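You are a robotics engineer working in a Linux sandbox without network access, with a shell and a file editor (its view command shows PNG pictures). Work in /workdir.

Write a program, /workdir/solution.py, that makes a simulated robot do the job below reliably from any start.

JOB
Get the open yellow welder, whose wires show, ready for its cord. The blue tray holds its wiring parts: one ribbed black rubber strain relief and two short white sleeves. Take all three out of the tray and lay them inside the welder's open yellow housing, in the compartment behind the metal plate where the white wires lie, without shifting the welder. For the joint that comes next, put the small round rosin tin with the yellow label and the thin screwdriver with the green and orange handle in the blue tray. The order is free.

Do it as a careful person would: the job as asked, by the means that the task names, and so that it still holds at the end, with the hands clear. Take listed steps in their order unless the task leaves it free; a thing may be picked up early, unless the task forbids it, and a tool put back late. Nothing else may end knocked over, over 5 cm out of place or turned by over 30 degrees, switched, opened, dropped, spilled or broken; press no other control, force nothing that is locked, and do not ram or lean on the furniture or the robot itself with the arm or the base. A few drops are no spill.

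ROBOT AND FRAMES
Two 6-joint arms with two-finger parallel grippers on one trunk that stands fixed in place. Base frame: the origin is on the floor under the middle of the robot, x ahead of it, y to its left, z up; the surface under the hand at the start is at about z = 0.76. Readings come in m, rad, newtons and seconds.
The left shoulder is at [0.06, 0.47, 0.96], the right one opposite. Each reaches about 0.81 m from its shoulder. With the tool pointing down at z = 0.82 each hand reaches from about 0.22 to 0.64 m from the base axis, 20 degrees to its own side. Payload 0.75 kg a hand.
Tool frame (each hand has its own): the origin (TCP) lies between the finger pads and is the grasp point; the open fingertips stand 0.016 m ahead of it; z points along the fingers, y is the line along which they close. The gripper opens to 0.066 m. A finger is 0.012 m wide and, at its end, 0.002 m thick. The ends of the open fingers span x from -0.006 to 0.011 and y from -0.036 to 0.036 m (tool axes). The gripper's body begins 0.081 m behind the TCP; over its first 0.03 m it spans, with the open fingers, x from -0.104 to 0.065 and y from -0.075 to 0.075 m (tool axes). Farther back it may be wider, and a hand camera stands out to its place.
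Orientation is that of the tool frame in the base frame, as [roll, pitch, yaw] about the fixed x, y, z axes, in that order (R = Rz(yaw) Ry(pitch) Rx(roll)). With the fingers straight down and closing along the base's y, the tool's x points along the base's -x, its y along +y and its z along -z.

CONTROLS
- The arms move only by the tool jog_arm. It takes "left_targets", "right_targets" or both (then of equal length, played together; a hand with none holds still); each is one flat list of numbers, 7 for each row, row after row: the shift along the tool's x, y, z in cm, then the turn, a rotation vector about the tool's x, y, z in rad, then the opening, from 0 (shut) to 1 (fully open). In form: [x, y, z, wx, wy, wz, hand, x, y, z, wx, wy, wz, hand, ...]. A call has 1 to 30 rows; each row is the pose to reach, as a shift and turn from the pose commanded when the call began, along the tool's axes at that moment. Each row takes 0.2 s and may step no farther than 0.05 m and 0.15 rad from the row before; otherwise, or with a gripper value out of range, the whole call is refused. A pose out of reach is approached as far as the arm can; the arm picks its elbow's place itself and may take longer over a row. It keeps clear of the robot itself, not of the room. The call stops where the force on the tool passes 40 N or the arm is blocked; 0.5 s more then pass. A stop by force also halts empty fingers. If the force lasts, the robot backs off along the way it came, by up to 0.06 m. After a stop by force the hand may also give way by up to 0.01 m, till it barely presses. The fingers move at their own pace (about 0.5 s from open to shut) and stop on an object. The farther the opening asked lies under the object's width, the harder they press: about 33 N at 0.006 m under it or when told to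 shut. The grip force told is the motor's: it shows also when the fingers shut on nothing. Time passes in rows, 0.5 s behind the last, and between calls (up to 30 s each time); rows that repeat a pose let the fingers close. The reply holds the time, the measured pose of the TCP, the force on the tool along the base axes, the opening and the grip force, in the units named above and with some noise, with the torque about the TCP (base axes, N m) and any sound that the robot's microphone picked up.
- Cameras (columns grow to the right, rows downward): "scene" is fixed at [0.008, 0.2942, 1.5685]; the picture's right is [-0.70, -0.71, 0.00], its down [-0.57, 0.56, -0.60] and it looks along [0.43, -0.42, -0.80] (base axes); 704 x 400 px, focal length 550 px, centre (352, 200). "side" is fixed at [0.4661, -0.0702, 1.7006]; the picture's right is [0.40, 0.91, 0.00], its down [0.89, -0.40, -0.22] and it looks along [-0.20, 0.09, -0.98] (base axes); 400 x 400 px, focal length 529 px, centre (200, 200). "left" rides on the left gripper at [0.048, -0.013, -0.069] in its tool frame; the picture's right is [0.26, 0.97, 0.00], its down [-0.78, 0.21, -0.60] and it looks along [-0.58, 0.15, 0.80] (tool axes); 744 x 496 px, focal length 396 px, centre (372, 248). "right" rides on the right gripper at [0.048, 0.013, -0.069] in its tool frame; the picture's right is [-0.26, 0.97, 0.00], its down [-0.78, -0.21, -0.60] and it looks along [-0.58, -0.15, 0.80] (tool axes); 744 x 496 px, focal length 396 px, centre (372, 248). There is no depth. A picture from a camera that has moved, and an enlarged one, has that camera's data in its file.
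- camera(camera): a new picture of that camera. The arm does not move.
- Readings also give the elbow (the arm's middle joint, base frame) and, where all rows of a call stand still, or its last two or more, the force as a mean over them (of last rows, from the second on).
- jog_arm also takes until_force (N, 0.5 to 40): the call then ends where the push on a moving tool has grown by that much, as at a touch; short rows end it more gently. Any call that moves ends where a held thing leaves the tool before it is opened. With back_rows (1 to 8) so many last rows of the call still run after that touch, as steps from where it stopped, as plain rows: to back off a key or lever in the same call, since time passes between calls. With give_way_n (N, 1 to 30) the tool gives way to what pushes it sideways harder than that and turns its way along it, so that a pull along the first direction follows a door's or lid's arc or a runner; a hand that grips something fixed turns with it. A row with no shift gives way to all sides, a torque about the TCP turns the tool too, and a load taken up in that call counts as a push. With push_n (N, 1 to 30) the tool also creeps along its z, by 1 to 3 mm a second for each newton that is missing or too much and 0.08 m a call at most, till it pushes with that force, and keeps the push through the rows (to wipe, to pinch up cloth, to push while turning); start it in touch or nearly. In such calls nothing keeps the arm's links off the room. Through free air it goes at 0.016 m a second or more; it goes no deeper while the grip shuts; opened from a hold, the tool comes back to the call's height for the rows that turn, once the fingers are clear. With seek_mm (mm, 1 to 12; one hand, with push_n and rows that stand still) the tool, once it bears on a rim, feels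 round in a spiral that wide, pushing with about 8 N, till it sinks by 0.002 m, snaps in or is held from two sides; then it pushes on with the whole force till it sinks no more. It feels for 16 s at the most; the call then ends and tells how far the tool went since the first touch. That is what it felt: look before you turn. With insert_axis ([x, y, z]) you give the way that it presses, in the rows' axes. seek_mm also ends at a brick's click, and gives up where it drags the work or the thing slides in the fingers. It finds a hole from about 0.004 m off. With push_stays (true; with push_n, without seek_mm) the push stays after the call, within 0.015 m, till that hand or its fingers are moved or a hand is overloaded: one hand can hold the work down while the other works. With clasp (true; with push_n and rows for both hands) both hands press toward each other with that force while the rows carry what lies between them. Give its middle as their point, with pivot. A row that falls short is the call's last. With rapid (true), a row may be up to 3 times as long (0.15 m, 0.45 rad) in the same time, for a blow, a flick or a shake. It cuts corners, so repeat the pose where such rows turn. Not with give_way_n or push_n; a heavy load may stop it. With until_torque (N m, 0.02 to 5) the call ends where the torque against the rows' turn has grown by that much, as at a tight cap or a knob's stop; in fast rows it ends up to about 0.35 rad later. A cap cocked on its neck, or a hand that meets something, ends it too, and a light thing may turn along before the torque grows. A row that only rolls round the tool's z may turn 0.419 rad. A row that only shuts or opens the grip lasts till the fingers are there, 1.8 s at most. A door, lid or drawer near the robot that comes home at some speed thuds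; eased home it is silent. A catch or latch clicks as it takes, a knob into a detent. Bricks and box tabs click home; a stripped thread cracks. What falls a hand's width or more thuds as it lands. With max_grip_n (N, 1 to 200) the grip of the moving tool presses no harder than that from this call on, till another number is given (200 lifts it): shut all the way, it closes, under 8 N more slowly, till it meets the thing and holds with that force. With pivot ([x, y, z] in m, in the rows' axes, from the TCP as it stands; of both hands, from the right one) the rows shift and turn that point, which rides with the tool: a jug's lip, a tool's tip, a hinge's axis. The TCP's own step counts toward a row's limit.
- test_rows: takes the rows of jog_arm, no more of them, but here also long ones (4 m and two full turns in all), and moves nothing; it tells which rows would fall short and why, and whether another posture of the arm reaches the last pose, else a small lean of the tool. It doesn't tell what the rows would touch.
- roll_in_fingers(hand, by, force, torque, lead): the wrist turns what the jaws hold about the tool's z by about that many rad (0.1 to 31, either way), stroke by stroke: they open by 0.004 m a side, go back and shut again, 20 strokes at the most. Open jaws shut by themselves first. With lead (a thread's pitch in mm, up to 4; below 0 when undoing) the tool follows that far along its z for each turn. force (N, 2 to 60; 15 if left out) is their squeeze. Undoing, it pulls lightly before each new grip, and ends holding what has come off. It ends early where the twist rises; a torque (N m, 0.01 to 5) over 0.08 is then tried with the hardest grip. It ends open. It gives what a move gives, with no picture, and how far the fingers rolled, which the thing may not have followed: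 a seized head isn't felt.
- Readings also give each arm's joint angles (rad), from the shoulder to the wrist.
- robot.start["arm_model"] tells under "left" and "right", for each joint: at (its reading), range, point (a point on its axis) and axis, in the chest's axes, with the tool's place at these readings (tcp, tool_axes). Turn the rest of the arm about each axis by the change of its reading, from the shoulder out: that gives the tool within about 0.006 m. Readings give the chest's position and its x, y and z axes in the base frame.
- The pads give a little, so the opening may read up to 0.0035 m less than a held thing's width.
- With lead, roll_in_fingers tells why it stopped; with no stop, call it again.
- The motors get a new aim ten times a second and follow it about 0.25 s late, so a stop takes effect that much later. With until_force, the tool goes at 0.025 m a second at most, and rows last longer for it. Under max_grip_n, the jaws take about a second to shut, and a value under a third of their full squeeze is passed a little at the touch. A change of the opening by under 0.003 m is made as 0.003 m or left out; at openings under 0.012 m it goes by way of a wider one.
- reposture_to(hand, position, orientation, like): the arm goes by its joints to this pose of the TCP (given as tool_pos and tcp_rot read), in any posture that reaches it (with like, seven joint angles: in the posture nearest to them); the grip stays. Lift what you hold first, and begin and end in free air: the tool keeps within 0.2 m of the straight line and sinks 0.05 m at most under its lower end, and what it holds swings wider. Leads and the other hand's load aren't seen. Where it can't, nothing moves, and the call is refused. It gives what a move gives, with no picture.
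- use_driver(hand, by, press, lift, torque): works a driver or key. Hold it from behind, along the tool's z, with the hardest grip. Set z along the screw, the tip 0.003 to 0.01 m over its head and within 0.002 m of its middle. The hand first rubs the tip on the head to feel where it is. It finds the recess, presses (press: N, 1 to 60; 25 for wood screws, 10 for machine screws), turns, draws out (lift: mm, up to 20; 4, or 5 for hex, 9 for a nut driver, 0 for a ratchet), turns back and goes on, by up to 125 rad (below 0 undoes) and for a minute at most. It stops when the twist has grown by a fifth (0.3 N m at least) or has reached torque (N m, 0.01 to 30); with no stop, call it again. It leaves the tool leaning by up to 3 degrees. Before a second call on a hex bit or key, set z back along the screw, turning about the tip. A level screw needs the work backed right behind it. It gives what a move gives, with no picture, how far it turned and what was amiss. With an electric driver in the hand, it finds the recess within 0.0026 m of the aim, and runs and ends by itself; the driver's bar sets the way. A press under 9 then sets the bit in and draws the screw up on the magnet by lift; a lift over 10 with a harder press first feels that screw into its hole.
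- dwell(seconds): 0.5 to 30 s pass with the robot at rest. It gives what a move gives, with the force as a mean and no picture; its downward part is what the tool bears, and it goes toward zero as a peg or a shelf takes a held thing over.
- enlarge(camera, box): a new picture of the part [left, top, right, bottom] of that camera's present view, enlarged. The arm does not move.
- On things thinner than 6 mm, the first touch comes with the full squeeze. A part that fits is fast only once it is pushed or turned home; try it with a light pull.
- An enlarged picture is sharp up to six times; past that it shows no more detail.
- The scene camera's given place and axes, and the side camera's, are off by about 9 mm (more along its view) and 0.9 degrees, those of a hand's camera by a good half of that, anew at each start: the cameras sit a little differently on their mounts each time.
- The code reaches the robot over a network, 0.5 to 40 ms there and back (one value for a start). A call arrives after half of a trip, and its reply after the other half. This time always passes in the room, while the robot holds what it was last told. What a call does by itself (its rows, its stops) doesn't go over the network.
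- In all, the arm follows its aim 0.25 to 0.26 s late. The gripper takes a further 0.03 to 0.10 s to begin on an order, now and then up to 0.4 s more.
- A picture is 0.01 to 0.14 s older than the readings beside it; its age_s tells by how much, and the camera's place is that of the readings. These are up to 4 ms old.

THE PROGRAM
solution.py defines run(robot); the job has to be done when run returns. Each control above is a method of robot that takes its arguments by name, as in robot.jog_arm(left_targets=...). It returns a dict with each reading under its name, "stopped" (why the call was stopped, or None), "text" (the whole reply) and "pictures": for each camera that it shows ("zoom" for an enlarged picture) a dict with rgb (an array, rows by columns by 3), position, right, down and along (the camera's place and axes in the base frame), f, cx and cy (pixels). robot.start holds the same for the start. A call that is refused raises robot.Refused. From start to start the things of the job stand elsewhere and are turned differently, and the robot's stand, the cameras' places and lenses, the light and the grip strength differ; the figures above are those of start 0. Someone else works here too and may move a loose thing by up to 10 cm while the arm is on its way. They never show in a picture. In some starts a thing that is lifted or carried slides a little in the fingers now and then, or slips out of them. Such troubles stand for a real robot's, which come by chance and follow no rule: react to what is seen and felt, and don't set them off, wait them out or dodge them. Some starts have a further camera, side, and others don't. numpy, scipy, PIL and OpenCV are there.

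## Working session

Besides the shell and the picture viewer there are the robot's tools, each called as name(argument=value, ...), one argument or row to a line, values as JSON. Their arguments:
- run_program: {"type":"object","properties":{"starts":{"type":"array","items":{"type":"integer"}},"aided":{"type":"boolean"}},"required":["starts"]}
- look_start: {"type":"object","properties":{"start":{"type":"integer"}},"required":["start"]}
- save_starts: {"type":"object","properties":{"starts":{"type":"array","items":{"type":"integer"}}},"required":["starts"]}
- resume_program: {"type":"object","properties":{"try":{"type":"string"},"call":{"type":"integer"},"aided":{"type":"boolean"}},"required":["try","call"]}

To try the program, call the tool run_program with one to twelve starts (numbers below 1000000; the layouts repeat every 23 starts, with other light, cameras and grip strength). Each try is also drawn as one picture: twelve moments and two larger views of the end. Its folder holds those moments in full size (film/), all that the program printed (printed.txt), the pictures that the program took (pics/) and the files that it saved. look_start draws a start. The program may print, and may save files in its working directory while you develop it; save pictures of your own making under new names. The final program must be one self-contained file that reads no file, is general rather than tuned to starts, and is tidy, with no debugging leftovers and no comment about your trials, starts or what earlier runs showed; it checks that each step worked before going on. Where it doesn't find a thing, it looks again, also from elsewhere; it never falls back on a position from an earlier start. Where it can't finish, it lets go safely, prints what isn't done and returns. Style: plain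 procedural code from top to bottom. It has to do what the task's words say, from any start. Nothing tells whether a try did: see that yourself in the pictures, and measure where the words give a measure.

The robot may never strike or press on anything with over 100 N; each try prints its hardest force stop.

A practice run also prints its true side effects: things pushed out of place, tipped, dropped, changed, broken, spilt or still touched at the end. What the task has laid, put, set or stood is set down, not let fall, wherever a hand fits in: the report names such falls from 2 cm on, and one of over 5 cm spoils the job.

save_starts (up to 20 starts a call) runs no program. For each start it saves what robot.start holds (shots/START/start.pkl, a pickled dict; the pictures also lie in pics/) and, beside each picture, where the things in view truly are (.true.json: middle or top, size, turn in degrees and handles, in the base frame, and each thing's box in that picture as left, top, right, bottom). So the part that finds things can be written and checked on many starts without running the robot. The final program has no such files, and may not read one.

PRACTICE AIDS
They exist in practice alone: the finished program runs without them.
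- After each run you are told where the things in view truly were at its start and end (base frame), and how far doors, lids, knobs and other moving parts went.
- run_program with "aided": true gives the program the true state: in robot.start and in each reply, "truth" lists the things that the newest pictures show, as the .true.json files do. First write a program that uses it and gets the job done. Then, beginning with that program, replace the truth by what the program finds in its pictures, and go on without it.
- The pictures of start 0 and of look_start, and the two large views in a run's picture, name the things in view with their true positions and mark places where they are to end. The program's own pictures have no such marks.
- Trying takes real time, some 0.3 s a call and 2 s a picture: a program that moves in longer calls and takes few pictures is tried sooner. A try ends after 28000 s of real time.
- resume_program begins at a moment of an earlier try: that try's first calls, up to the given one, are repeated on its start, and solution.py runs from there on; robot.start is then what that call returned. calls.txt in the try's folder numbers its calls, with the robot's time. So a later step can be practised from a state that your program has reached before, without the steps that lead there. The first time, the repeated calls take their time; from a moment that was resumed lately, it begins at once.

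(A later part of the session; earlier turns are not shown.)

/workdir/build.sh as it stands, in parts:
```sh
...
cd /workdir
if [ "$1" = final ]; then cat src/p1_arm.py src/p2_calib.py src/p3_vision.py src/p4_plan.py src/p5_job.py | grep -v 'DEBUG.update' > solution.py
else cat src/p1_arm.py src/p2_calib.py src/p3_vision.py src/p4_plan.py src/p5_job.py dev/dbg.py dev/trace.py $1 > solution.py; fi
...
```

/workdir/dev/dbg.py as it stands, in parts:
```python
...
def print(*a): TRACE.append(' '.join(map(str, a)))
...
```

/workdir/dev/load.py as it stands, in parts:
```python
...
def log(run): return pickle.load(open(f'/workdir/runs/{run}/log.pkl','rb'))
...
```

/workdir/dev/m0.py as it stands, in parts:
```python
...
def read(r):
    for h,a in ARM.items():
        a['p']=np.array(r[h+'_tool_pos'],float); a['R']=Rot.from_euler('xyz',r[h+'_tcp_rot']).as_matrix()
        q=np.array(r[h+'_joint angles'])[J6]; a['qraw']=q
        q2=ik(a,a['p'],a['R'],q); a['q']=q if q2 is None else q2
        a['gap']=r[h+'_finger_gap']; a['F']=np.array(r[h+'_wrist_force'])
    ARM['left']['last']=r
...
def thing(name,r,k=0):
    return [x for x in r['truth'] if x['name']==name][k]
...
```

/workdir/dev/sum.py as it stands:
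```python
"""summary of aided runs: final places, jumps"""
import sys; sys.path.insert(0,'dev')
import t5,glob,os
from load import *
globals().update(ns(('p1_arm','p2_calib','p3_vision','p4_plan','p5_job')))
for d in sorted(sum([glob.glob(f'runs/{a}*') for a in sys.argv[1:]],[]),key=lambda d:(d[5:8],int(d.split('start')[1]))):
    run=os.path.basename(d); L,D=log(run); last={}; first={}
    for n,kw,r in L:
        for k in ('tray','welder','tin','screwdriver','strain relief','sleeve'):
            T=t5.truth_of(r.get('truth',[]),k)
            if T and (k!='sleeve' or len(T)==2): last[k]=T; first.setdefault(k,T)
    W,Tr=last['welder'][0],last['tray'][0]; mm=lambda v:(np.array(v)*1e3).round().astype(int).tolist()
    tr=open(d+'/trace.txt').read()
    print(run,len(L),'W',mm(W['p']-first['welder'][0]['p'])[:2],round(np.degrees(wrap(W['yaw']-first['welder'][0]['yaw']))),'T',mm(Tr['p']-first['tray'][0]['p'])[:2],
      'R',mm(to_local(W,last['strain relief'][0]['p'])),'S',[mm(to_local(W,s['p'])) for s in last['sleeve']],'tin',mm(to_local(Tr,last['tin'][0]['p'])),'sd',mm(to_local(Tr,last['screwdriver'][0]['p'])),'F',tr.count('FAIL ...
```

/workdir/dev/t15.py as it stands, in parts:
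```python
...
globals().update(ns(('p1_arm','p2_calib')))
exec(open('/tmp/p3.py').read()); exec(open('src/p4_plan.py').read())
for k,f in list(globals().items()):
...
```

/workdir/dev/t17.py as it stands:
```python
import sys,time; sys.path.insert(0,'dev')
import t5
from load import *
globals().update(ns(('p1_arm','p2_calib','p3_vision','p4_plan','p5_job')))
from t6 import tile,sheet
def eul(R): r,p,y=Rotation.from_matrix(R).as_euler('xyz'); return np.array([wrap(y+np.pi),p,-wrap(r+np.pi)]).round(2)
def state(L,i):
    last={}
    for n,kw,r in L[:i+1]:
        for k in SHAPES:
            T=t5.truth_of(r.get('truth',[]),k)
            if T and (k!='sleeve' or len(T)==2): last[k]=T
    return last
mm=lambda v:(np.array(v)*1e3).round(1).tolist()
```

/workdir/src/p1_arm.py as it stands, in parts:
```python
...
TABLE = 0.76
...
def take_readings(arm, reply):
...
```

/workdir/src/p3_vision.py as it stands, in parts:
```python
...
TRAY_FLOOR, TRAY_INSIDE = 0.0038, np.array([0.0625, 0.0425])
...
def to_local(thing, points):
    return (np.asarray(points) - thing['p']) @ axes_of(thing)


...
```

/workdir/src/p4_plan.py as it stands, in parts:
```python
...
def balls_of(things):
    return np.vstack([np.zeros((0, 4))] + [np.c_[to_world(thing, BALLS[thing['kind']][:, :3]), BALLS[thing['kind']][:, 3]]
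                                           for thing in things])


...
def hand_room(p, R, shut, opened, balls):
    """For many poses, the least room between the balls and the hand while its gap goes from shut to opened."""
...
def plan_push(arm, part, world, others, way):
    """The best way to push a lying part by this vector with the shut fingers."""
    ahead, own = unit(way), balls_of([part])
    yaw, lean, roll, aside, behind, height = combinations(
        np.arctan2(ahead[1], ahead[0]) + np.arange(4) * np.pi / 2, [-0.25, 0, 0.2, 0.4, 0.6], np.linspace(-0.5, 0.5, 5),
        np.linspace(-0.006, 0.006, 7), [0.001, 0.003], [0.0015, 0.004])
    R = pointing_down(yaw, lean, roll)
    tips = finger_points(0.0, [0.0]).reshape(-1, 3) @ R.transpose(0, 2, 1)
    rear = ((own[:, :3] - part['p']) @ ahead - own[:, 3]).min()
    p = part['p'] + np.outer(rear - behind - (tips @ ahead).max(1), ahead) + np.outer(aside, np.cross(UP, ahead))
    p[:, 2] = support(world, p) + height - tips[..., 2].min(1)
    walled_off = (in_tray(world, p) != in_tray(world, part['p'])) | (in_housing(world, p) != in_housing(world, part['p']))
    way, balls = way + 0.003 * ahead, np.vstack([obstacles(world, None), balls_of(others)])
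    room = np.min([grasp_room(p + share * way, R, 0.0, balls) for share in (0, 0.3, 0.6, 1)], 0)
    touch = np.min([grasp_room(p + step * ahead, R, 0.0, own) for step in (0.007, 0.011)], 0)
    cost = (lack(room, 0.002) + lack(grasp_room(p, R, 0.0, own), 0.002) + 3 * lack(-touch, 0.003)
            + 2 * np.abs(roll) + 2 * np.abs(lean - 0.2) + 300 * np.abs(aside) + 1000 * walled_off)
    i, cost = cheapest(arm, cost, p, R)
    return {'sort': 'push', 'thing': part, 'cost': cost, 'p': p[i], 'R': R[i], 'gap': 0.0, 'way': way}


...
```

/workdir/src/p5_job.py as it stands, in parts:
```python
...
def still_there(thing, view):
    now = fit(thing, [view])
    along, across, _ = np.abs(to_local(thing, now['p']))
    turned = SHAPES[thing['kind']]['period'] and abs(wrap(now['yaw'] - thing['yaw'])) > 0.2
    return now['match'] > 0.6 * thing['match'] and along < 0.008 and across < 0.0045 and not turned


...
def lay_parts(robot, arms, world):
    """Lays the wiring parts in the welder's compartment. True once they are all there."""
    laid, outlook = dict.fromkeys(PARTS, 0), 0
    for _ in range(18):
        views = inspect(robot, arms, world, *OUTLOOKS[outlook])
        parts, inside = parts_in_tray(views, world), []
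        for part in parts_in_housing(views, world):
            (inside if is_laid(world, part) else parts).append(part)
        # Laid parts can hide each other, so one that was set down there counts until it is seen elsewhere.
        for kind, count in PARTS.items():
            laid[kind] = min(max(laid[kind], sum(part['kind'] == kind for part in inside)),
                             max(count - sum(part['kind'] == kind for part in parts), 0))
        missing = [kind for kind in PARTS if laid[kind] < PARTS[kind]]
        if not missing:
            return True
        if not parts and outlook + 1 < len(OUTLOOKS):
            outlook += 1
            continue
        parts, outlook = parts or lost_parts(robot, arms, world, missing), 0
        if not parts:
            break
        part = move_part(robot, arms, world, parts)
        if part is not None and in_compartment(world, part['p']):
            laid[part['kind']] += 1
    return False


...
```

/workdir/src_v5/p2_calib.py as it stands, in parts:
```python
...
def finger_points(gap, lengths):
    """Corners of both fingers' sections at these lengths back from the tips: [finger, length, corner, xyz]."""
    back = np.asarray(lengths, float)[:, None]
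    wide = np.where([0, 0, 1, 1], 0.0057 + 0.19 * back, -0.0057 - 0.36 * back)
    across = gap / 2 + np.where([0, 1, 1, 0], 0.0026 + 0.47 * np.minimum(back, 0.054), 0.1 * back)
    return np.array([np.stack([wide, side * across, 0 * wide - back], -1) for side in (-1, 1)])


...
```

run_program(
  starts=[26,27,28,29,30,31],
  aided=true,
)

```text
start 26: the program ran to its end; ended at 610 s after 327 calls; force stops 0; side effects: none; picture: runs/029_start26/film.png
truly, at the start (base frame, m): spare strain relief middle [0.37, -0.02, 0.772], turned -90.0 degrees; open welder middle [0.473, 0.063, 0.786], turned -90.0 degrees; insulating sleeve middle [0.37, 0.01, 0.766], turned 0.0 degrees; insulating sleeve middle [0.37, 0.035, 0.766], turned 0.0 degrees; rosin tin middle [0.39, 0.14, 0.77], turned -90.0 degrees; parts tray middle [0.365, 0.009, 0.772], turned -90.0 degrees; small screwdriver middle [0.437, -0.217, 0.766], turned -153.0 degrees; rosin tin lid middle [0.39, 0.14, 0.779], turned -90.0 degrees; heater plate middle [0.647, -0.209, 0.771], turned -92.0 degrees
truly, at the end (base frame, m): spare strain relief middle [0.492, 0.044, 0.775], turned 27.0 degrees; open welder middle [0.474, 0.063, 0.786], turned -89.0 degrees; insulating sleeve middle [0.499, 0.036, 0.768], turned -176.0 degrees; rosin tin middle [0.355, 0.064, 0.774], turned 139.0 degrees; parts tray middle [0.362, 0.045, 0.772], turned -87.0 degrees; small screwdriver middle [0.392, 0.061, 0.78], turned 82.0 degrees; rosin tin lid middle [0.355, 0.064, 0.783], turned 139.0 degrees; short screw middle [0.66, 0.39, 0.762], turned 160.0 degrees; heater plate middle [0.647, -0.209, 0.771], turned -92.0 degrees
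truly, parts that move: pliers handle turns from 0 (shut) to 28 (open) degrees: 0 at the start, 0 to 0 on the way, 0 at the end
   ## call 60 parts tray moved [3.0, -2.0, 0.0]
   ## call 62 parts tray moved [-3.0, 2.0, 1.0]
   ## call 87 parts tray moved [-1.0, 9.0, 0.0]
   ## call 88 parts tray moved [-1.0, 11.0, 1.0]
   ## call 89 parts tray moved [1.0, 9.0, 1.0]
   CORNER [58.0, -22.0] [[-1.7, 5.1, 6.0], [-29.1, 18.5, 6.0]] 92
   ## call 117 parts tray moved [-1.0, 6.0, 0.0]
   ## call 156 parts tray moved [-1.0, 3.0, 0.0]
   ## call 193 parts tray moved [0.0, -2.0, 0.0]
[273] pick_up screwdriver across 8 FAILED
Done.

start 27: the program ran to its end; ended at 575 s after 313 calls; force stops 0; side effects: none; picture: runs/029_start27/film.png
truly, at the start (base frame, m): spare strain relief middle [0.37, 0.03, 0.772], turned -90.0 degrees; open welder middle [0.473, 0.113, 0.786], turned -90.0 degrees; insulating sleeve middle [0.37, 0.06, 0.766], turned 0.0 degrees; insulating sleeve middle [0.37, 0.085, 0.766], turned 0.0 degrees; rosin tin middle [0.39, 0.19, 0.77], turned -90.0 degrees; parts tray middle [0.365, 0.059, 0.772], turned -90.0 degrees; small screwdriver middle [0.472, -0.184, 0.766], turned 120.0 degrees; rosin tin lid middle [0.39, 0.19, 0.779], turned -90.0 degrees; heater plate middle [0.647, -0.159, 0.771], turned -92.0 degrees; heater plate middle [0.716, -0.177, 0.771], turned -91.0 degrees
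truly, at the end (base frame, m): spare strain relief middle [0.489, 0.09, 0.776], turned -2.0 degrees; open welder middle [0.473, 0.113, 0.786], turned -90.0 degrees; insulating sleeve middle [0.491, 0.099, 0.77], turned -11.0 degrees; insulating sleeve middle [0.494, 0.102, 0.769], turned 170.0 degrees; rosin tin middle [0.336, 0.106, 0.774], turned 13.0 degrees; parts tray middle [0.343, 0.091, 0.772], turned -83.0 degrees; small screwdriver middle [0.372, 0.108, 0.78], turned 91.0 degrees; rosin tin lid middle [0.336, 0.106, 0.783], turned 13.0 degrees; short screw middle [0.66, 0.44, 0.762], turned 160.0 degrees; heater plate middle [0.647, -0.159, 0.771], turned -92.0 degrees
truly, parts that move: pliers handle turns from 0 (shut) to 28 (open) degrees: 0 at the start, 0 to 0 on the way, 0 at the end
   ## call 58 parts tray moved [-5.0, -1.0, 1.0]
   ## call 59 parts tray moved [-9.0, -1.0, 3.0]
   ## call 60 parts tray moved [-8.0, 0.0, 2.0]
   ## call 86 parts tray moved [-2.0, 11.0, 0.0]
   ## call 87 parts tray moved [-1.0, 11.0, 1.0]
   ## call 88 parts tray moved [-1.0, 12.0, 1.0]
   CORNER [58.0, 22.0] [[-2.3, 5.4, 6.0], [-25.0, 1.5, 6.0]] 91
   ## call 121 parts tray moved [2.0, -2.0, 0.0]
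   ## call 155 parts tray moved [1.0, -2.0, 0.0]
   ## call 158 parts tray moved [1.0, 4.0, -1.0]
Done.

start 28: the program ran to its end; ended at 517 s after 290 calls; force stops 0; side effects: none; picture: runs/029_start28/film.png
truly, at the start (base frame, m): spare strain relief middle [0.42, 0.03, 0.772], turned -90.0 degrees; open welder middle [0.522, 0.114, 0.786], turned -90.0 degrees; insulating sleeve middle [0.42, 0.06, 0.766], turned 0.0 degrees; insulating sleeve middle [0.42, 0.085, 0.766], turned 0.0 degrees; rosin tin middle [0.44, 0.19, 0.77], turned -90.0 degrees; parts tray middle [0.415, 0.059, 0.772], turned -90.0 degrees; small screwdriver middle [0.513, -0.18, 0.766], turned 132.0 degrees; rosin tin lid middle [0.44, 0.19, 0.779], turned -90.0 degrees
truly, at the end (base frame, m): spare strain relief middle [0.539, 0.085, 0.777], turned 4.0 degrees; open welder middle [0.522, 0.114, 0.786], turned -90.0 degrees; insulating sleeve middle [0.539, 0.104, 0.769], turned -2.0 degrees; insulating sleeve middle [0.539, 0.094, 0.771], turned 8.0 degrees; rosin tin middle [0.406, 0.108, 0.774], turned -177.0 degrees; parts tray middle [0.413, 0.09, 0.772], turned -89.0 degrees; small screwdriver middle [0.441, 0.108, 0.781], turned 90.0 degrees; rosin tin lid middle [0.406, 0.108, 0.783], turned -177.0 degrees
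truly, parts that move: pliers handle turns from 0 (shut) to 28 (open) degrees: 0 at the start, 0 to 0 on the way, 0 at the end
   ## call 69 parts tray moved [-1.0, 4.0, 0.0]
   ## call 70 parts tray moved [0.0, 8.0, 1.0]
   ## call 71 parts tray moved [1.0, 8.0, 0.0]
   CORNER [55.0, -5.0] [[-1.9, 5.0, 6.0], [-34.9, 4.6, 6.0]] 74
   ## call 96 parts tray moved [-2.0, 7.0, 0.0]
   ## call 132 parts tray moved [0.0, 4.0, 0.0]
Done.

start 29: the program ran to its end; ended at 704 s after 412 calls; force stops 0; side effects: none; picture: runs/029_start29/film.png
truly, at the start (base frame, m): spare strain relief middle [0.32, 0.03, 0.772], turned -90.0 degrees; open welder middle [0.423, 0.113, 0.786], turned -90.0 degrees; insulating sleeve middle [0.32, 0.06, 0.766], turned 0.0 degrees; insulating sleeve middle [0.32, 0.085, 0.766], turned 0.0 degrees; rosin tin middle [0.34, 0.19, 0.77], turned -90.0 degrees; parts tray middle [0.315, 0.059, 0.772], turned -90.0 degrees; small screwdriver middle [0.438, -0.176, 0.766], turned 27.0 degrees; rosin tin lid middle [0.34, 0.19, 0.779], turned -90.0 degrees; short screw middle [0.585, 0.16, 0.762], turned 20.0 degrees; housing cover middle [0.648, 0.194, 0.808], turned -86.0 degrees; heater plate middle [0.597, -0.159, 0.771], turned -92.0 degrees
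truly, at the end (base frame, m): spare strain relief middle [0.439, 0.098, 0.776], turned -8.0 degrees; open welder middle [0.423, 0.114, 0.786], turned -90.0 degrees; insulating sleeve middle [0.435, 0.087, 0.773], turned 1.0 degrees; insulating sleeve middle [0.438, 0.081, 0.773], turned 4.0 degrees; rosin tin middle [0.301, 0.094, 0.774], turned -44.0 degrees; parts tray middle [0.308, 0.078, 0.772], turned -87.0 degrees; small screwdriver middle [0.337, 0.094, 0.78], turned 82.0 degrees; rosin tin lid middle [0.301, 0.094, 0.783], turned -44.0 degrees; short screw middle [0.61, 0.44, 0.762], turned 160.0 degrees; long-nose pliers middle [0.664, -0.367, 0.766], turned -35.0 degrees; heater plate middle [0.597, -0.159, 0.771], turned -92.0 degrees; housing cover middle [0.648, 0.194, 0.808], turned -86.0 degrees; pliers handle middle [0.66, -0.33, 0.766], turned to 0.0 degrees (shut 0.0, open 28.0); closed welder middle [0.644, 0.268, 0.786], turned -86.0 degrees; heater plate middle [0.666, -0.177, 0.771], turned -91.0 degrees
truly, parts that move: pliers handle turns from 0 (shut) to 28 (open) degrees: 0 at the start, 0 to 0 on the way, 0 at the end
   ## call 59 parts tray moved [-2.0, 0.0, 1.0]
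   ## call 60 parts tray moved [-3.0, -1.0, 0.0]
   ## call 61 parts tray moved [-3.0, 0.0, 1.0]
   ## call 62 parts tray moved [-6.0, 1.0, 2.0]
   ## call 85 parts tray moved [-2.0, 6.0, 0.0]
   ## call 86 parts tray moved [0.0, 4.0, 0.0]
   ## call 87 parts tray moved [0.0, 3.0, -1.0]
   CORNER [60.0, 28.0] [[-1.7, 5.1, 6.0], [-49.8, -14.4, 6.0]] 90
   ## call 111 parts tray moved [1.0, -2.0, 0.0]
   ## call 113 parts tray moved [1.0, 6.0, 0.0]
   ## call 223 parts tray moved [2.0, -2.0, 1.0]
   ## call 265 parts tray moved [3.0, 4.0, -1.0]
   ## call 266 parts tray moved [1.0, 2.0, 0.0]
   ## call 290 parts tray moved [1.0, -2.0, 0.0]
Done.

start 30: the program ran to its end; ended at 558 s after 315 calls; force stops 0; side effects: none; picture: runs/029_start30/film.png
truly, at the start (base frame, m): spare strain relief middle [0.393, 0.106, 0.772], turned 90.0 degrees; open welder middle [0.522, 0.114, 0.786], turned -90.0 degrees; insulating sleeve middle [0.393, 0.076, 0.766], turned -180.0 degrees; insulating sleeve middle [0.393, 0.051, 0.766], turned -180.0 degrees; rosin tin middle [0.44, 0.19, 0.77], turned -90.0 degrees; parts tray middle [0.398, 0.077, 0.772], turned 90.0 degrees; small screwdriver middle [0.429, -0.329, 0.766], turned -157.0 degrees; rosin tin lid middle [0.44, 0.19, 0.779], turned -90.0 degrees; heater plate middle [0.697, -0.159, 0.771], turned -92.0 degrees
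truly, at the end (base frame, m): spare strain relief middle [0.537, 0.088, 0.775], turned -177.0 degrees; open welder middle [0.522, 0.114, 0.786], turned -90.0 degrees; rosin tin middle [0.408, 0.082, 0.774], turned 73.0 degrees; parts tray middle [0.415, 0.065, 0.772], turned 93.0 degrees; small screwdriver middle [0.445, 0.084, 0.781], turned 85.0 degrees; rosin tin lid middle [0.408, 0.082, 0.783], turned 73.0 degrees
truly, parts that move: pliers handle turns from 0 (shut) to 28 (open) degrees: 0 at the start, 0 to 0 on the way, 0 at the end
   ## call 60 parts tray moved [2.0, 0.0, 1.0]
   ## call 61 parts tray moved [4.0, 0.0, 1.0]
   ## call 62 parts tray moved [6.0, 0.0, 3.0]
   ## call 88 parts tray moved [2.0, -9.0, -1.0]
   ## call 89 parts tray moved [2.0, -6.0, -1.0]
   CORNER [55.0, -22.0] [[-1.7, 5.1, 6.0], [-35.5, -9.2, 6.0]] 92
   ## call 155 parts tray moved [1.0, 3.0, 0.0]
Done.

start 31: the program ran to its end; ended at 557 s after 310 calls; force stops 0; side effects: none; picture: runs/029_start31/film.png
truly, at the start (base frame, m): spare strain relief middle [0.32, 0.03, 0.772], turned -90.0 degrees; open welder middle [0.422, 0.114, 0.786], turned -90.0 degrees; insulating sleeve middle [0.32, 0.06, 0.766], turned 0.0 degrees; insulating sleeve middle [0.32, 0.085, 0.766], turned 0.0 degrees; rosin tin middle [0.34, 0.19, 0.77], turned -90.0 degrees; parts tray middle [0.315, 0.059, 0.772], turned -90.0 degrees; small screwdriver middle [0.379, -0.173, 0.766], turned -101.0 degrees; rosin tin lid middle [0.34, 0.19, 0.779], turned -90.0 degrees; heater plate middle [0.597, -0.159, 0.771], turned -92.0 degrees; heater plate middle [0.666, -0.176, 0.771], turned -90.0 degrees
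truly, at the end (base frame, m): spare strain relief middle [0.44, 0.089, 0.777], turned -2.0 degrees; open welder middle [0.423, 0.113, 0.786], turned -90.0 degrees; insulating sleeve middle [0.439, 0.079, 0.773], turned 166.0 degrees; insulating sleeve middle [0.444, 0.104, 0.769], turned -1.0 degrees; rosin tin middle [0.309, 0.107, 0.774], turned -8.0 degrees; parts tray middle [0.316, 0.09, 0.772], turned -87.0 degrees; small screwdriver middle [0.345, 0.104, 0.78], turned 80.0 degrees; rosin tin lid middle [0.309, 0.107, 0.783], turned -8.0 degrees; short screw middle [0.61, 0.44, 0.762], turned 160.0 degrees; long-nose pliers middle [0.664, -0.366, 0.766], turned -35.0 degrees; heater plate middle [0.597, -0.159, 0.771], turned -92.0 degrees; housing cover middle [0.648, 0.194, 0.808], turned -86.0 degrees; closed welder middle [0.644, 0.268, 0.786], turned -86.0 degrees; pliers handle middle [0.66, -0.33, 0.766], turned to 0.0 degrees (shut 0.0, open 28.0)
truly, parts that move: pliers handle turns from 0 (shut) to 28 (open) degrees: 0 at the start, 0 to 0 on the way, 0 at the end; parts scale tare button slides from 0 (shut) to 2 (open) mm: -0 at the start, -0 to -0 on the way, -0 at the end
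   ## call 60 parts tray moved [2.0, 0.0, 0.0]
   ## call 61 parts tray moved [-2.0, 0.0, 0.0]
   ## call 85 parts tray moved [-1.0, 10.0, 1.0]
   ## call 86 parts tray moved [1.0, 9.0, 1.0]
   ## call 87 parts tray moved [1.0, 10.0, 1.0]
   CORNER [58.0, -16.0] [[-1.7, 5.1, 6.0], [-31.2, 15.7, 6.0]] 90
   ## call 148 parts tray moved [0.0, 2.0, 0.0]
Done.
```

```bash
cd /workdir && python dev/sum.py 029 && python dev/story.py 029_start26 255 330 | cut -c1-170 && python dev/story.py 029_start29 90 320 | cut -c1-170; grep -ho "grip [0-9.]*" runs/029*/trace.txt | cut -d' ' -f2 | tr '\n' ' '
```

```text
029_start26 328 W [1, 0] 1 T [-3, 36] R [-9, 8, 15] S [[-2, 0, 8], [-2, 12, 7]] tin [-19, -6, 4] sd [-14, 31, 20] F 1 L 0 Done.
029_start27 314 W [0, 0] 0 T [-22, 32] R [-11, 4, 16] S [[-9, 13, 10], [-6, 16, 9]] tin [-16, -5, 4] sd [-13, 31, 20] F 0 L 0 Done.
029_start28 291 W [0, 0] 0 T [-2, 31] R [-10, -2, 17] S [[-10, 17, 9], [-10, 7, 11]] tin [-18, -7, 4] sd [-18, 28, 21] F 0 L 0 Done.
029_start29 413 W [0, 1] 0 T [-7, 19] R [-11, 11, 16] S [[-15, 0, 13], [-12, -6, 13]] tin [-16, -6, 4] sd [-14, 30, 20] F 0 L 0 Done.
029_start30 316 W [0, 0] 0 T [17, -12] R [-12, 1, 15] S [[-2, 14, 6], [-11, 10, 11]] tin [17, 6, 4] sd [17, -31, 21] F 0 L 0 Done.
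029_start31 311 W [1, -1] 0 T [1, 31] R [-10, 3, 17] S [[-11, -7, 13], [-6, 18, 9]] tin [-17, -6, 4] sd [-12, 30, 20] F 0 L 0 Done.
[255] track True tin m0.95 e[-0.3,4.5,-0.2] -0 tin:t[-19,-6,4]-175
[264] track True screwd m0.78 e[4.3,6.8,1.0] 1 scr:t[266,61,6]-66
[268] plan_tray cost 8.5 at [11.0,-30.0,30.6]
[268] plan_tray cost 8.5 at [11.0,-30.0,30.6]
[273] pick_up screwdriver across 8 FAILED
[279] track True screwd m0.80 e[3.8,7.0,1.0] 1 scr:t[266,61,6]-66
[283] plan_tray cost 13.2 at [11.0,-30.0,30.6]
[283] plan_tray cost 8.5 at [11.0,-30.0,30.6]
[297] pick_up screwdriver across 9 centre [41.0,0.0,-2.5] gap 0.0131 grip 18.9
[297] plan_tray cost 10.5 at [11.0,-32.0,27.7]
[312] set_down [11.9,-33.8,10.8]
[318] track True screwd m0.57 e[-0.8,4.1,0.0] 0 scr:t[-14,31,20]169
[326] track True tin m0.90 e[-0.6,4.2,-0.2] -0 tin:t[-19,-6,4]-175
Done.
[90] push sleeve cost 0 way [-2.6,35.5,0.0] done
CORNER [60.0,28.0] [[-1.7,5.1,6.0],[-49.8,-14.4,6.0]] 90
[98] tray sleeve m0.91 e[-2.0,0.8,0.3] -0 | sleeve m0.86 e[-2.3,1.4,0.3] 1 | strain m0.71 e[-2.2,-0.7,0.3] 178
[98] housing none 
      TRUE sle:t[-2,5,6]-90 sle:t[-50,-14,6]-88 str:t[29,10,11]0
## call 111 parts tray moved [1.0,-2.0,0.0]
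## call 113 parts tray moved [1.0,6.0,0.0]
[115] pick_up sleeve across 4 centre [-0.3,0.0,1.5] gap 0.003 grip 33.0
[115] plan_compartment cost 6.4 at [-15.0,2.0,25.1]
[129] set_down [-16.3,2.4,11.9]
[138] tray sleeve m0.91 e[-2.6,1.3,0.3] -0 | strain m0.68 e[-2.5,-0.5,0.3] 2
[138] housing sleeve m0.58 e[-1.1,0.5,0.0] -0 IN 
      TRUE sle:w[-14,2,12]5 sle:t[-51,-14,6]-88 str:t[29,8,11]-5
[152] pick_up strain relief across 11 centre [-13.2,-0.0,6.8] gap 0.007 grip 29.3
[152] plan_compartment cost 4.8 at [-9.0,4.0,22.9]
[164] set_down [-8.6,4.2,16.7]
[173] tray sleeve m0.89 e[-2.0,1.5,0.3] -0
[173] housing sleeve m0.53 e[0.6,-0.1,-0.7] 0 IN | strain m0.66 e[-1.0,0.2,0.0] 179 IN 
      TRUE sle:w[-16,0,13]0 sle:t[-51,-14,6]-89 str:w[-10,12,16]-9
[191] pick_up sleeve ends 13 centre [2.4,-0.0,-0.6] gap 0.0239 grip 20.9
[191] plan_tray cost 0.0 at [0.0,0.0,8.1]
[204] set_down [-146.9,-9.0,6.3]
[212] tray sleeve m0.85 e[-1.9,0.9,0.3] -0
[212] housing sleeve m0.53 e[0.9,0.2,-0.7] 0 IN | strain m0.65 e[-1.5,0.3,0.0] 180 IN 
      TRUE sle:w[-16,0,13]0 sle:t[-1,0,6]46 str:w[-10,12,16]-9
## call 223 parts tray moved [2.0,-2.0,1.0]
[229] pick_up sleeve ends 10 centre [2.7,-0.0,-1.1] gap 0.0239 grip 21.6
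[229] plan_tray cost 0.0 at [0.0,0.0,8.1]
[242] set_down [-146.6,-10.6,6.3]
[250] tray sleeve m0.86 e[-2.6,1.4,0.3] -1
[250] housing sleeve m0.50 e[0.9,0.3,-0.7] 2 IN | strain m0.66 e[-1.5,-0.1,0.0] 179 IN 
      TRUE sle:w[-16,0,13]0 sle:t[-1,0,6]45 str:w[-10,12,16]-9
## call 265 parts tray moved [3.0,4.0,-1.0]
## call 266 parts tray moved [1.0,2.0,0.0]
[269] push sleeve cost 13 way [15.6,16.9,0.0] done
[277] tray sleeve m0.84 e[-2.8,1.3,0.3] -0
[277] housing sleeve m0.54 e[0.4,0.2,-0.7] 0 IN | strain m0.66 e[-1.5,-0.1,0.0] 180 IN 
      TRUE sle:w[-16,0,13]0 sle:t[-10,11,6]46 str:w[-10,12,16]-9
## call 290 parts tray moved [1.0,-2.0,0.0]
[294] pick_up sleeve across 3 centre [0.4,0.0,0.1] gap 0.0029 grip 33.2
[294] plan_compartment cost 7.6 at [-15.0,4.0,25.3]
[307] set_down [-14.8,3.3,11.8]
[315] housing sleeve m0.59 e[-0.8,-3.4,-0.4] -12 IN | strain m0.64 e[-0.2,0.2,0.0] -178 IN 
      TRUE sle:w[-15,0,13]1 sle:w[-12,-6,13]4 str:w[-11,11,16]-8
[319] track True tin m0.92 e[-2.2,0.5,0.0] -0 tin:t[-110,38,0]-3
33.1 33.2 23.4 24.5 18.9 32.1 32.3 23.6 23.5 23.3 31.4 30.6 26.9 23.7 22.7 33.0 29.3 20.9 21.6 33.2 24.1 20.2 30.8 30.9 31.5 22.7 21.6 32.7 32.5 32.5 23.4 22.6 
```

```bash
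cd /workdir && cat > /tmp/a.py <<'E'
exec(open('dev/t17.py').read())
import copy
for run,lo,hi in (('029_start28',66,73),('029_start27',55,62),('029_start27',83,90)):
    L,D=log(run); arm=copy.deepcopy(D['arms'][0])
    for i in range(lo,hi):
        n,kw,r=L[i]
        if 'left_tool_pos' not in r: continue
        take_readings(arm,r); T=state(L,i); tr=T['tray'][0]
        tips=arm['p']+finger_points(0,[0.0]).reshape(-1,3)@arm['R'].T
        print(run[-2:],i,mm(to_local(tr,arm['p'])),'low',mm(tips[:,2].min()-TABLE-TRAY_FLOOR),eul(arm['R']),'room',mm(hand_room(arm['p'][None],arm['R'][None],0,0,balls_of([tr]))),[mm(to_local(tr,s['p'])[:2]) for s in T['sleeve']][1:],mm(tr['p'][:2]))
E
python /tmp/a.py
```

```text
28 66 [-19.5, 7.6, 14.5] low 9.6 [-1.55  0.18 -0.03] room [20.0] [[-26.0, 5.0]] [415.0, 59.0]
28 67 [-19.4, 8.1, 9.1] low 4.2 [-1.55  0.17 -0.03] room [20.0] [[-26.0, 5.0]] [415.0, 59.0]
28 68 [-19.4, 8.3, 7.0] low 2.1 [-1.55  0.17 -0.03] room [19.8] [[-26.0, 5.0]] [415.0, 59.0]
28 69 [-26.3, 7.8, 4.3] low -0.5 [-1.54  0.16 -0.04] room [18.7] [[-31.0, 5.0]] [414.0, 63.0]
28 70 [-27.9, 8.0, 4.1] low -0.6 [-1.53  0.15 -0.05] room [18.1] [[-31.9, 5.6]] [414.0, 71.0]
28 71 [-31.1, 7.2, 4.4] low -0.4 [-1.51  0.14 -0.06] room [17.1] [[-34.9, 4.6]] [415.0, 79.0]
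28 72 [-26.0, 8.6, 7.3] low 2.5 [-1.52  0.15 -0.06] room [19.1] [[-34.9, 4.6]] [414.0, 80.0]
27 55 [-24.6, 27.7, 17.7] low 12.9 [0.01 0.17 0.03] room [8.1] [[-26.0, 5.0]] [365.0, 59.0]
27 56 [-23.7, 28.2, 9.5] low 4.6 [0.01 0.17 0.03] room [6.1] [[-26.0, 5.0]] [365.0, 59.0]
27 57 [-24.4, 28.1, 6.5] low 1.7 [0.01 0.17 0.04] room [5.6] [[-26.0, 5.0]] [365.0, 59.0]
27 58 [-25.6, 25.8, 5.8] low 1.0 [-0.    0.16  0.05] room [7.7] [[-25.9, 3.5]] [360.0, 58.0]
27 59 [-24.2, 24.9, 5.8] low 1.0 [-0.02  0.15  0.06] room [7.9] [[-24.9, 2.7]] [351.0, 57.0]
27 60 [-24.5, 23.7, 5.9] low 1.1 [-0.03  0.15  0.07] room [8.8] [[-25.0, 1.6]] [343.0, 57.0]
27 61 [-23.7, 27.1, 7.2] low 2.4 [-0.03  0.15  0.06] room [5.7] [[-26.0, 1.7]] [343.0, 57.0]
27 83 [-13.3, 4.5, 16.2] low 11.1 [1.66 0.23 0.02] room [20.0] [[-26.0, 1.7]] [343.0, 57.0]
27 84 [-13.8, 3.9, 8.6] low 3.4 [1.66 0.24 0.02] room [20.0] [[-26.0, 1.7]] [343.0, 57.0]
27 85 [-12.8, 4.3, 6.4] low 1.2 [1.66 0.24 0.02] room [20.0] [[-25.0, 1.6]] [343.0, 57.0]
27 86 [-13.6, 4.9, 6.5] low 1.2 [1.67 0.26 0.03] room [20.0] [[-25.0, 1.6]] [341.0, 68.0]
27 87 [-14.7, 5.2, 6.4] low 1.0 [1.68 0.27 0.04] room [20.0] [[-26.0, 1.2]] [340.0, 79.0]
27 88 [-15.2, 5.3, 6.6] low 1.0 [1.69 0.29 0.05] room [20.0] [[-25.0, 1.5]] [339.0, 91.0]
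27 89 [-8.7, 6.7, 10.0] low 4.5 [1.68 0.27 0.04] room [20.0] [[-25.0, 1.5]] [339.0, 91.0]
```

```bash
cd /workdir && awk -F'[][]' '$2>=262 && $2<=312' runs/029_start26/trace.txt | cut -c1-170; grep -h "hover fit" runs/02[569]*/trace.txt | sed 's/, /,/g' | grep screw | cut -c1-120 | head -30
```

```text
   ## call 60 parts tray moved [3.0, -2.0, 0.0]
[264] track True screwd m0.78 e[4.3, 6.8, 1.0] 1
[268] track True tray m0.81 e[-1.3, 4.8, 0.0] 0
[268] plan_tray cost 8.5 at [11.0, -30.0, 30.6]
[268] plan_tray cost 8.5 at [11.0, -30.0, 30.6]
[272] hover True [0.6, 0.3, 4.0] R[0.49, 0.0, -0.0] dR[-0.1, 0.5, 0.1] gap 0.0281
[273]   hover fit screwd m0.41 e[4.8, 8.0, 1.0] 1 moved [0.5, 1.3, 0.0] seen 0.77
[273] pick_up screwdriver across 8 FAILED
[279] track True screwd m0.80 e[3.8, 7.0, 1.0] 1
[283] track True tray m0.81 e[-1.5, 4.8, 0.0] 1
[283] plan_tray cost 13.2 at [11.0, -30.0, 30.6]
[283] plan_tray cost 8.5 at [11.0, -30.0, 30.6]
[288] hover True [0.6, 0.6, 1.3] R[0.49, 0.0, -0.0] dR[0.2, 0.6, -0.2] gap 0.0281
[293] lower [-1.1, -0.4, -0.6] gap 0.0281
[297] pick_up screwdriver across 9 centre [41.0, 0.0, -2.5] gap 0.0131 grip 18.9
[297] plan_tray cost 10.5 at [11.0, -32.0, 27.7]
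[300] hover True [0.1, 0.9, 4.3] R[-1.73, -0.3, 0.2] dR[0.1, -0.4, -0.3] gap 0.0131
[308] lower [1.4, 0.2, 0.4] gap 0.0131
[312] set_down [11.9, -33.8, 10.8]
[214]   hover fit screwd m0.91 e[-7.0,-1.5,1.0] 0 moved [0.3,0.5,0.0] seen 1.0
[222]   hover fit screwd m0.77 e[-6.5,-2.5,1.0] -0 moved [-2.5,-1.0,0.0] seen 1.0
[215]   hover fit screwd m0.73 e[1.8,1.3,1.0] -0 moved [0.0,0.5,0.0] seen 1.0
[215]   hover fit screwd m0.80 e[2.3,-5.2,1.0] -1 moved [-0.5,1.0,0.0] seen 1.0
[216]   hover fit screwd m0.88 e[1.0,5.3,1.0] 1 moved [-1.5,0.3,0.0] seen 0.82
[240]   hover fit screwd m0.82 e[-1.0,3.8,1.0] 0 moved [-1.0,3.5,0.0] seen 0.81
[215]   hover fit screwd m0.83 e[4.5,1.0,1.0] 1 moved [0.3,1.3,0.0] seen 0.83
[211]   hover fit screwd m0.51 e[0.5,-1.0,1.0] -0 moved [1.0,1.5,0.0] seen 0.8
[206]   hover fit screwd m0.92 e[3.0,-3.0,1.0] -0 moved [0.0,1.3,0.0] seen 1.0
[218]   hover fit screwd m0.50 e[6.0,3.7,1.0] 1 moved [0.0,1.5,0.0] seen 0.83
[227]   hover fit screwd m0.69 e[-5.0,0.3,1.0] -0 moved [-0.5,1.5,0.0] seen 0.83
[207]   hover fit screwd m0.91 e[2.8,-0.5,1.0] 0 moved [-0.5,0.0,0.0] seen 1.0
[210]   hover fit screwd m0.96 e[2.3,3.5,1.0] 2 moved [-0.2,0.0,0.0] seen 0.65
[214]   hover fit screwd m0.72 e[-5.3,-2.2,1.0] -1 moved [1.0,0.5,0.0] seen 1.0
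[273]   hover fit screwd m0.41 e[4.8,8.0,1.0] 1 moved [0.5,1.3,0.0] seen 0.77
[273]   hover fit screwd m0.79 e[3.0,-3.8,1.0] 0 moved [1.0,0.0,0.0] seen 0.83
[249]   hover fit screwd m0.71 e[6.0,5.8,1.0] 1 moved [0.0,0.0,0.0] seen 0.8
[372]   hover fit screwd m0.70 e[-3.7,1.0,1.0] -1 moved [0.8,0.0,0.0] seen 1.0
[274]   hover fit screwd m0.83 e[-5.2,-2.5,1.0] 0 moved [-1.5,-0.7,0.0] seen 0.95
[267]   hover fit screwd m0.67 e[1.5,2.0,1.0] -1 moved [0.5,2.0,0.0] seen 0.82
```

```bash
cd /workdir && python - <<'E'
def sub(path, a, b):
    s=open(path).read(); assert s.count(a)==1,(path,a,s.count(a)); open(path,'w').write(s.replace(a,b))
p='src/p5_job.py'
sub(p,"            laid[part['kind']] += 1\n","            laid[part['kind']] += 1\n            world['tried'].pop()\n")
sub(p,"now['match'] > 0.6 * thing['match']","now['match'] > 0.45 * thing['match']")
sub('src/p4_plan.py',"[0.001, 0.003], [0.0015, 0.004])","[0.001, 0.003], [0.0025, 0.004])")
E
python dev/t19.py 029_start28 170 215 welder; ls runs/029_start28/film
```

```text
8
00_0s.png
01_27s.png
02_51s.png
03_68s.png
04_109s.png
05_141s.png
06_184s.png
07_234s.png
08_294s.png
09_348s.png
10_430s.png
11_517s.png
```

View /workdir/view/a.png

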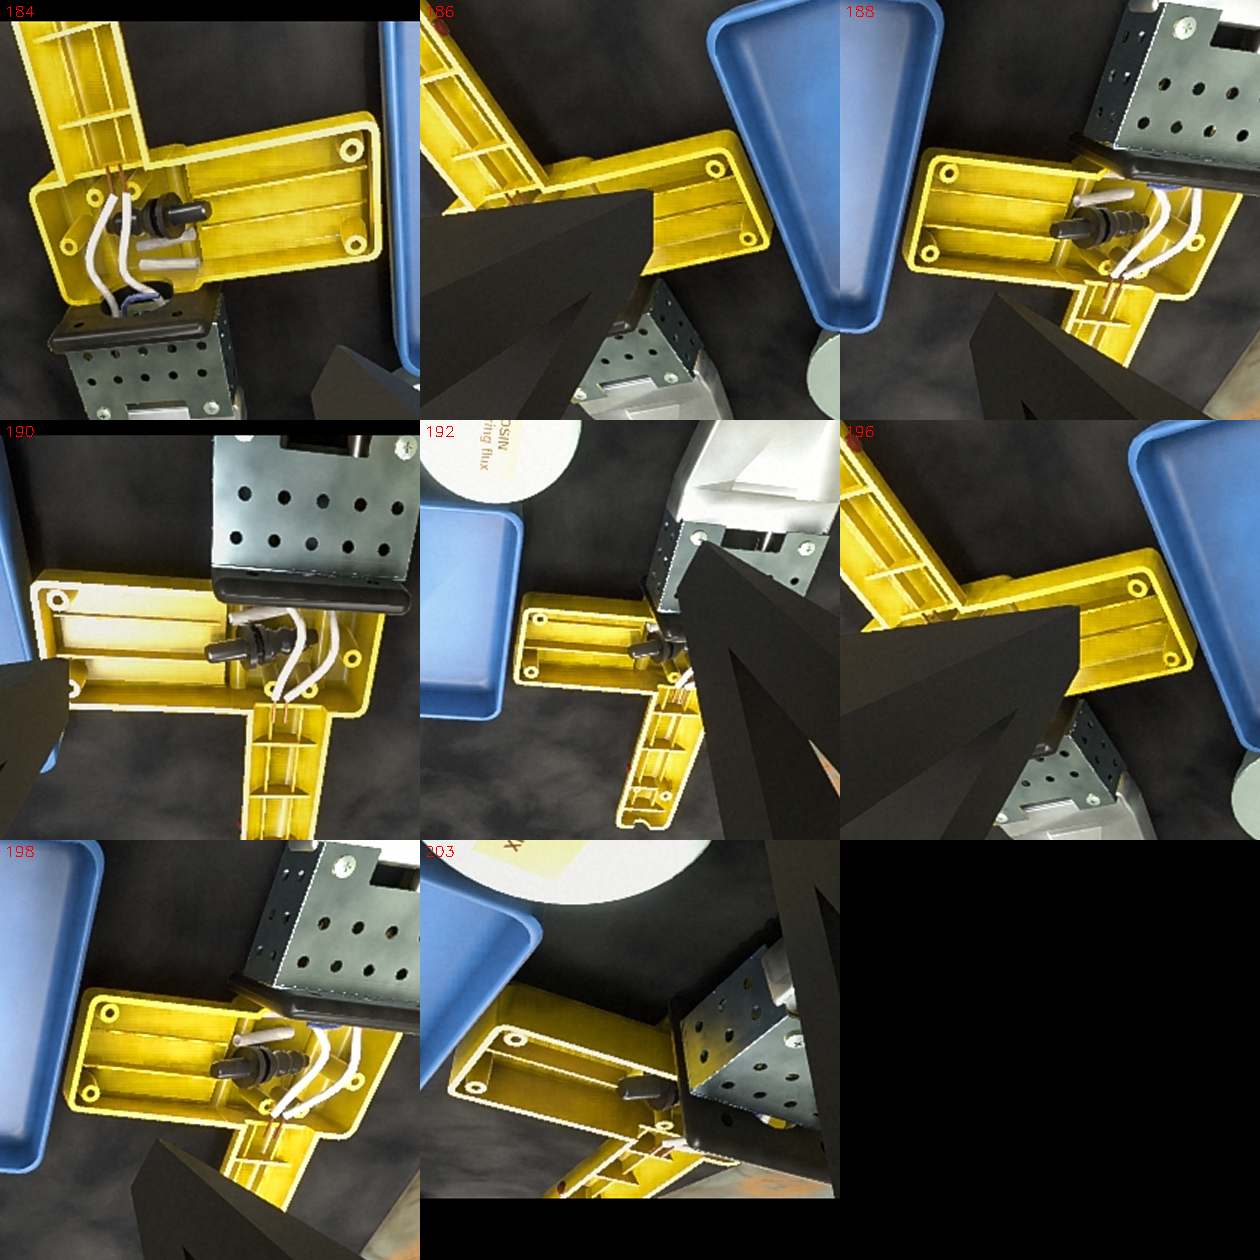

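View /workdir/runs/029_start28/film.png

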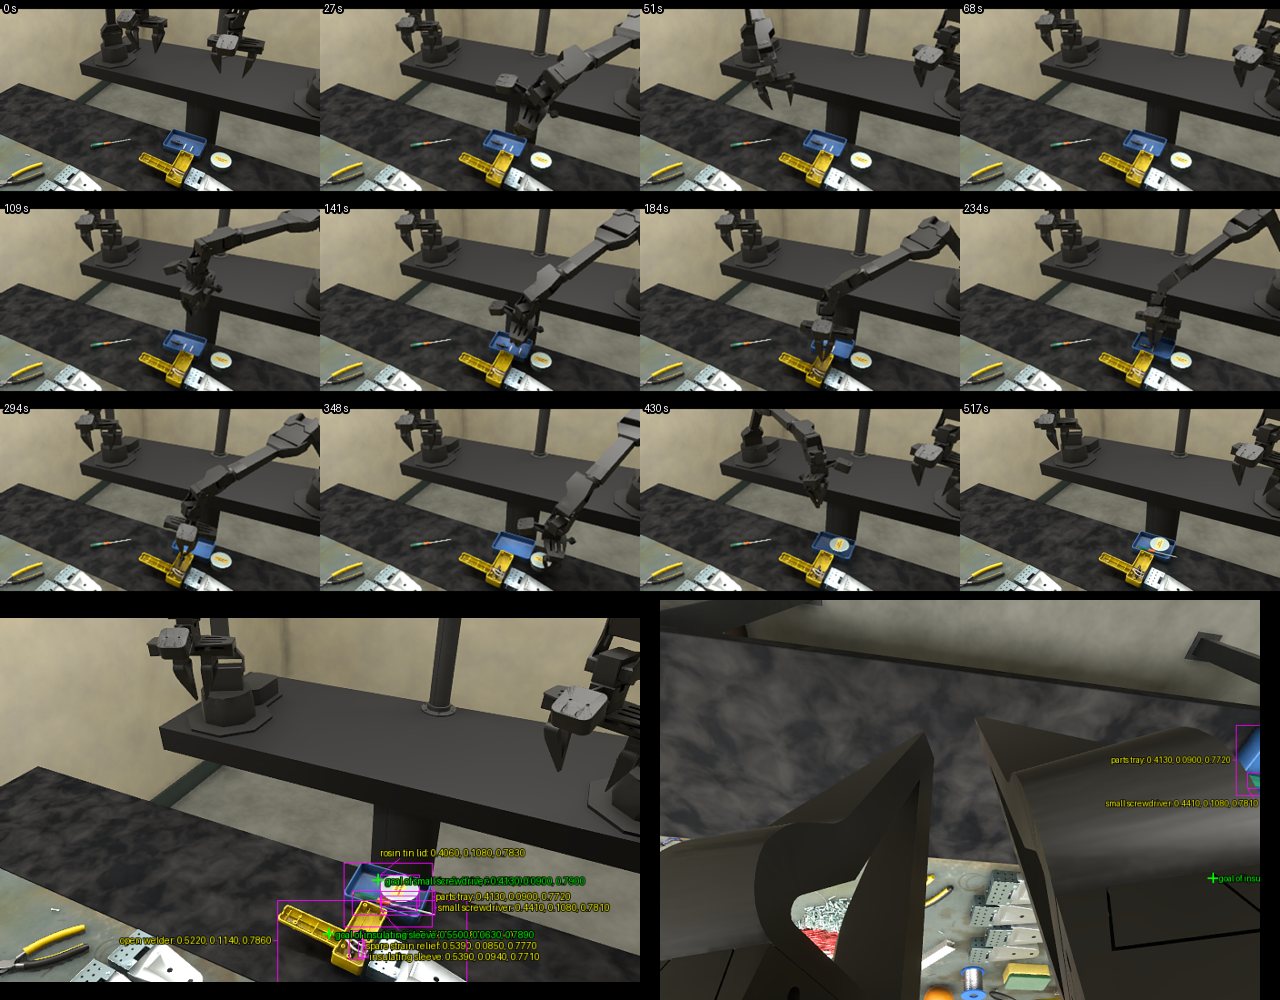

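```bash
cd /workdir && python -c "
from PIL import Image
a=Image.open('runs/029_start28/film.png').crop((250,850,640,980)).resize((1560,520),Image.LANCZOS)
b=Image.open('start0/pics/000_scene.png'); print(b.size)
b=b.crop((150,130,620,300)).resize((1560,564),Image.LANCZOS)
c=Image.new('RGB',(1560,1084)); c.paste(a,(0,0)); c.paste(b,(0,520)); c.save('view/a.png')"; ls; ls start0/pics; grep -il goal -r dev/*.py *.md *.txt 2>/dev/null | head
```

```text
(704, 400)
build.sh
dev
pics
runs
shots
solution.py
src
src_v4
src_v5
start0
view
000_left.json
000_left.png
000_right.json
000_right.png
000_scene.json
000_scene.png
000_side.json
000_side.png
dev/t10.py
dev/x3.py
dev/x3c.py
dev/x3d.py
```

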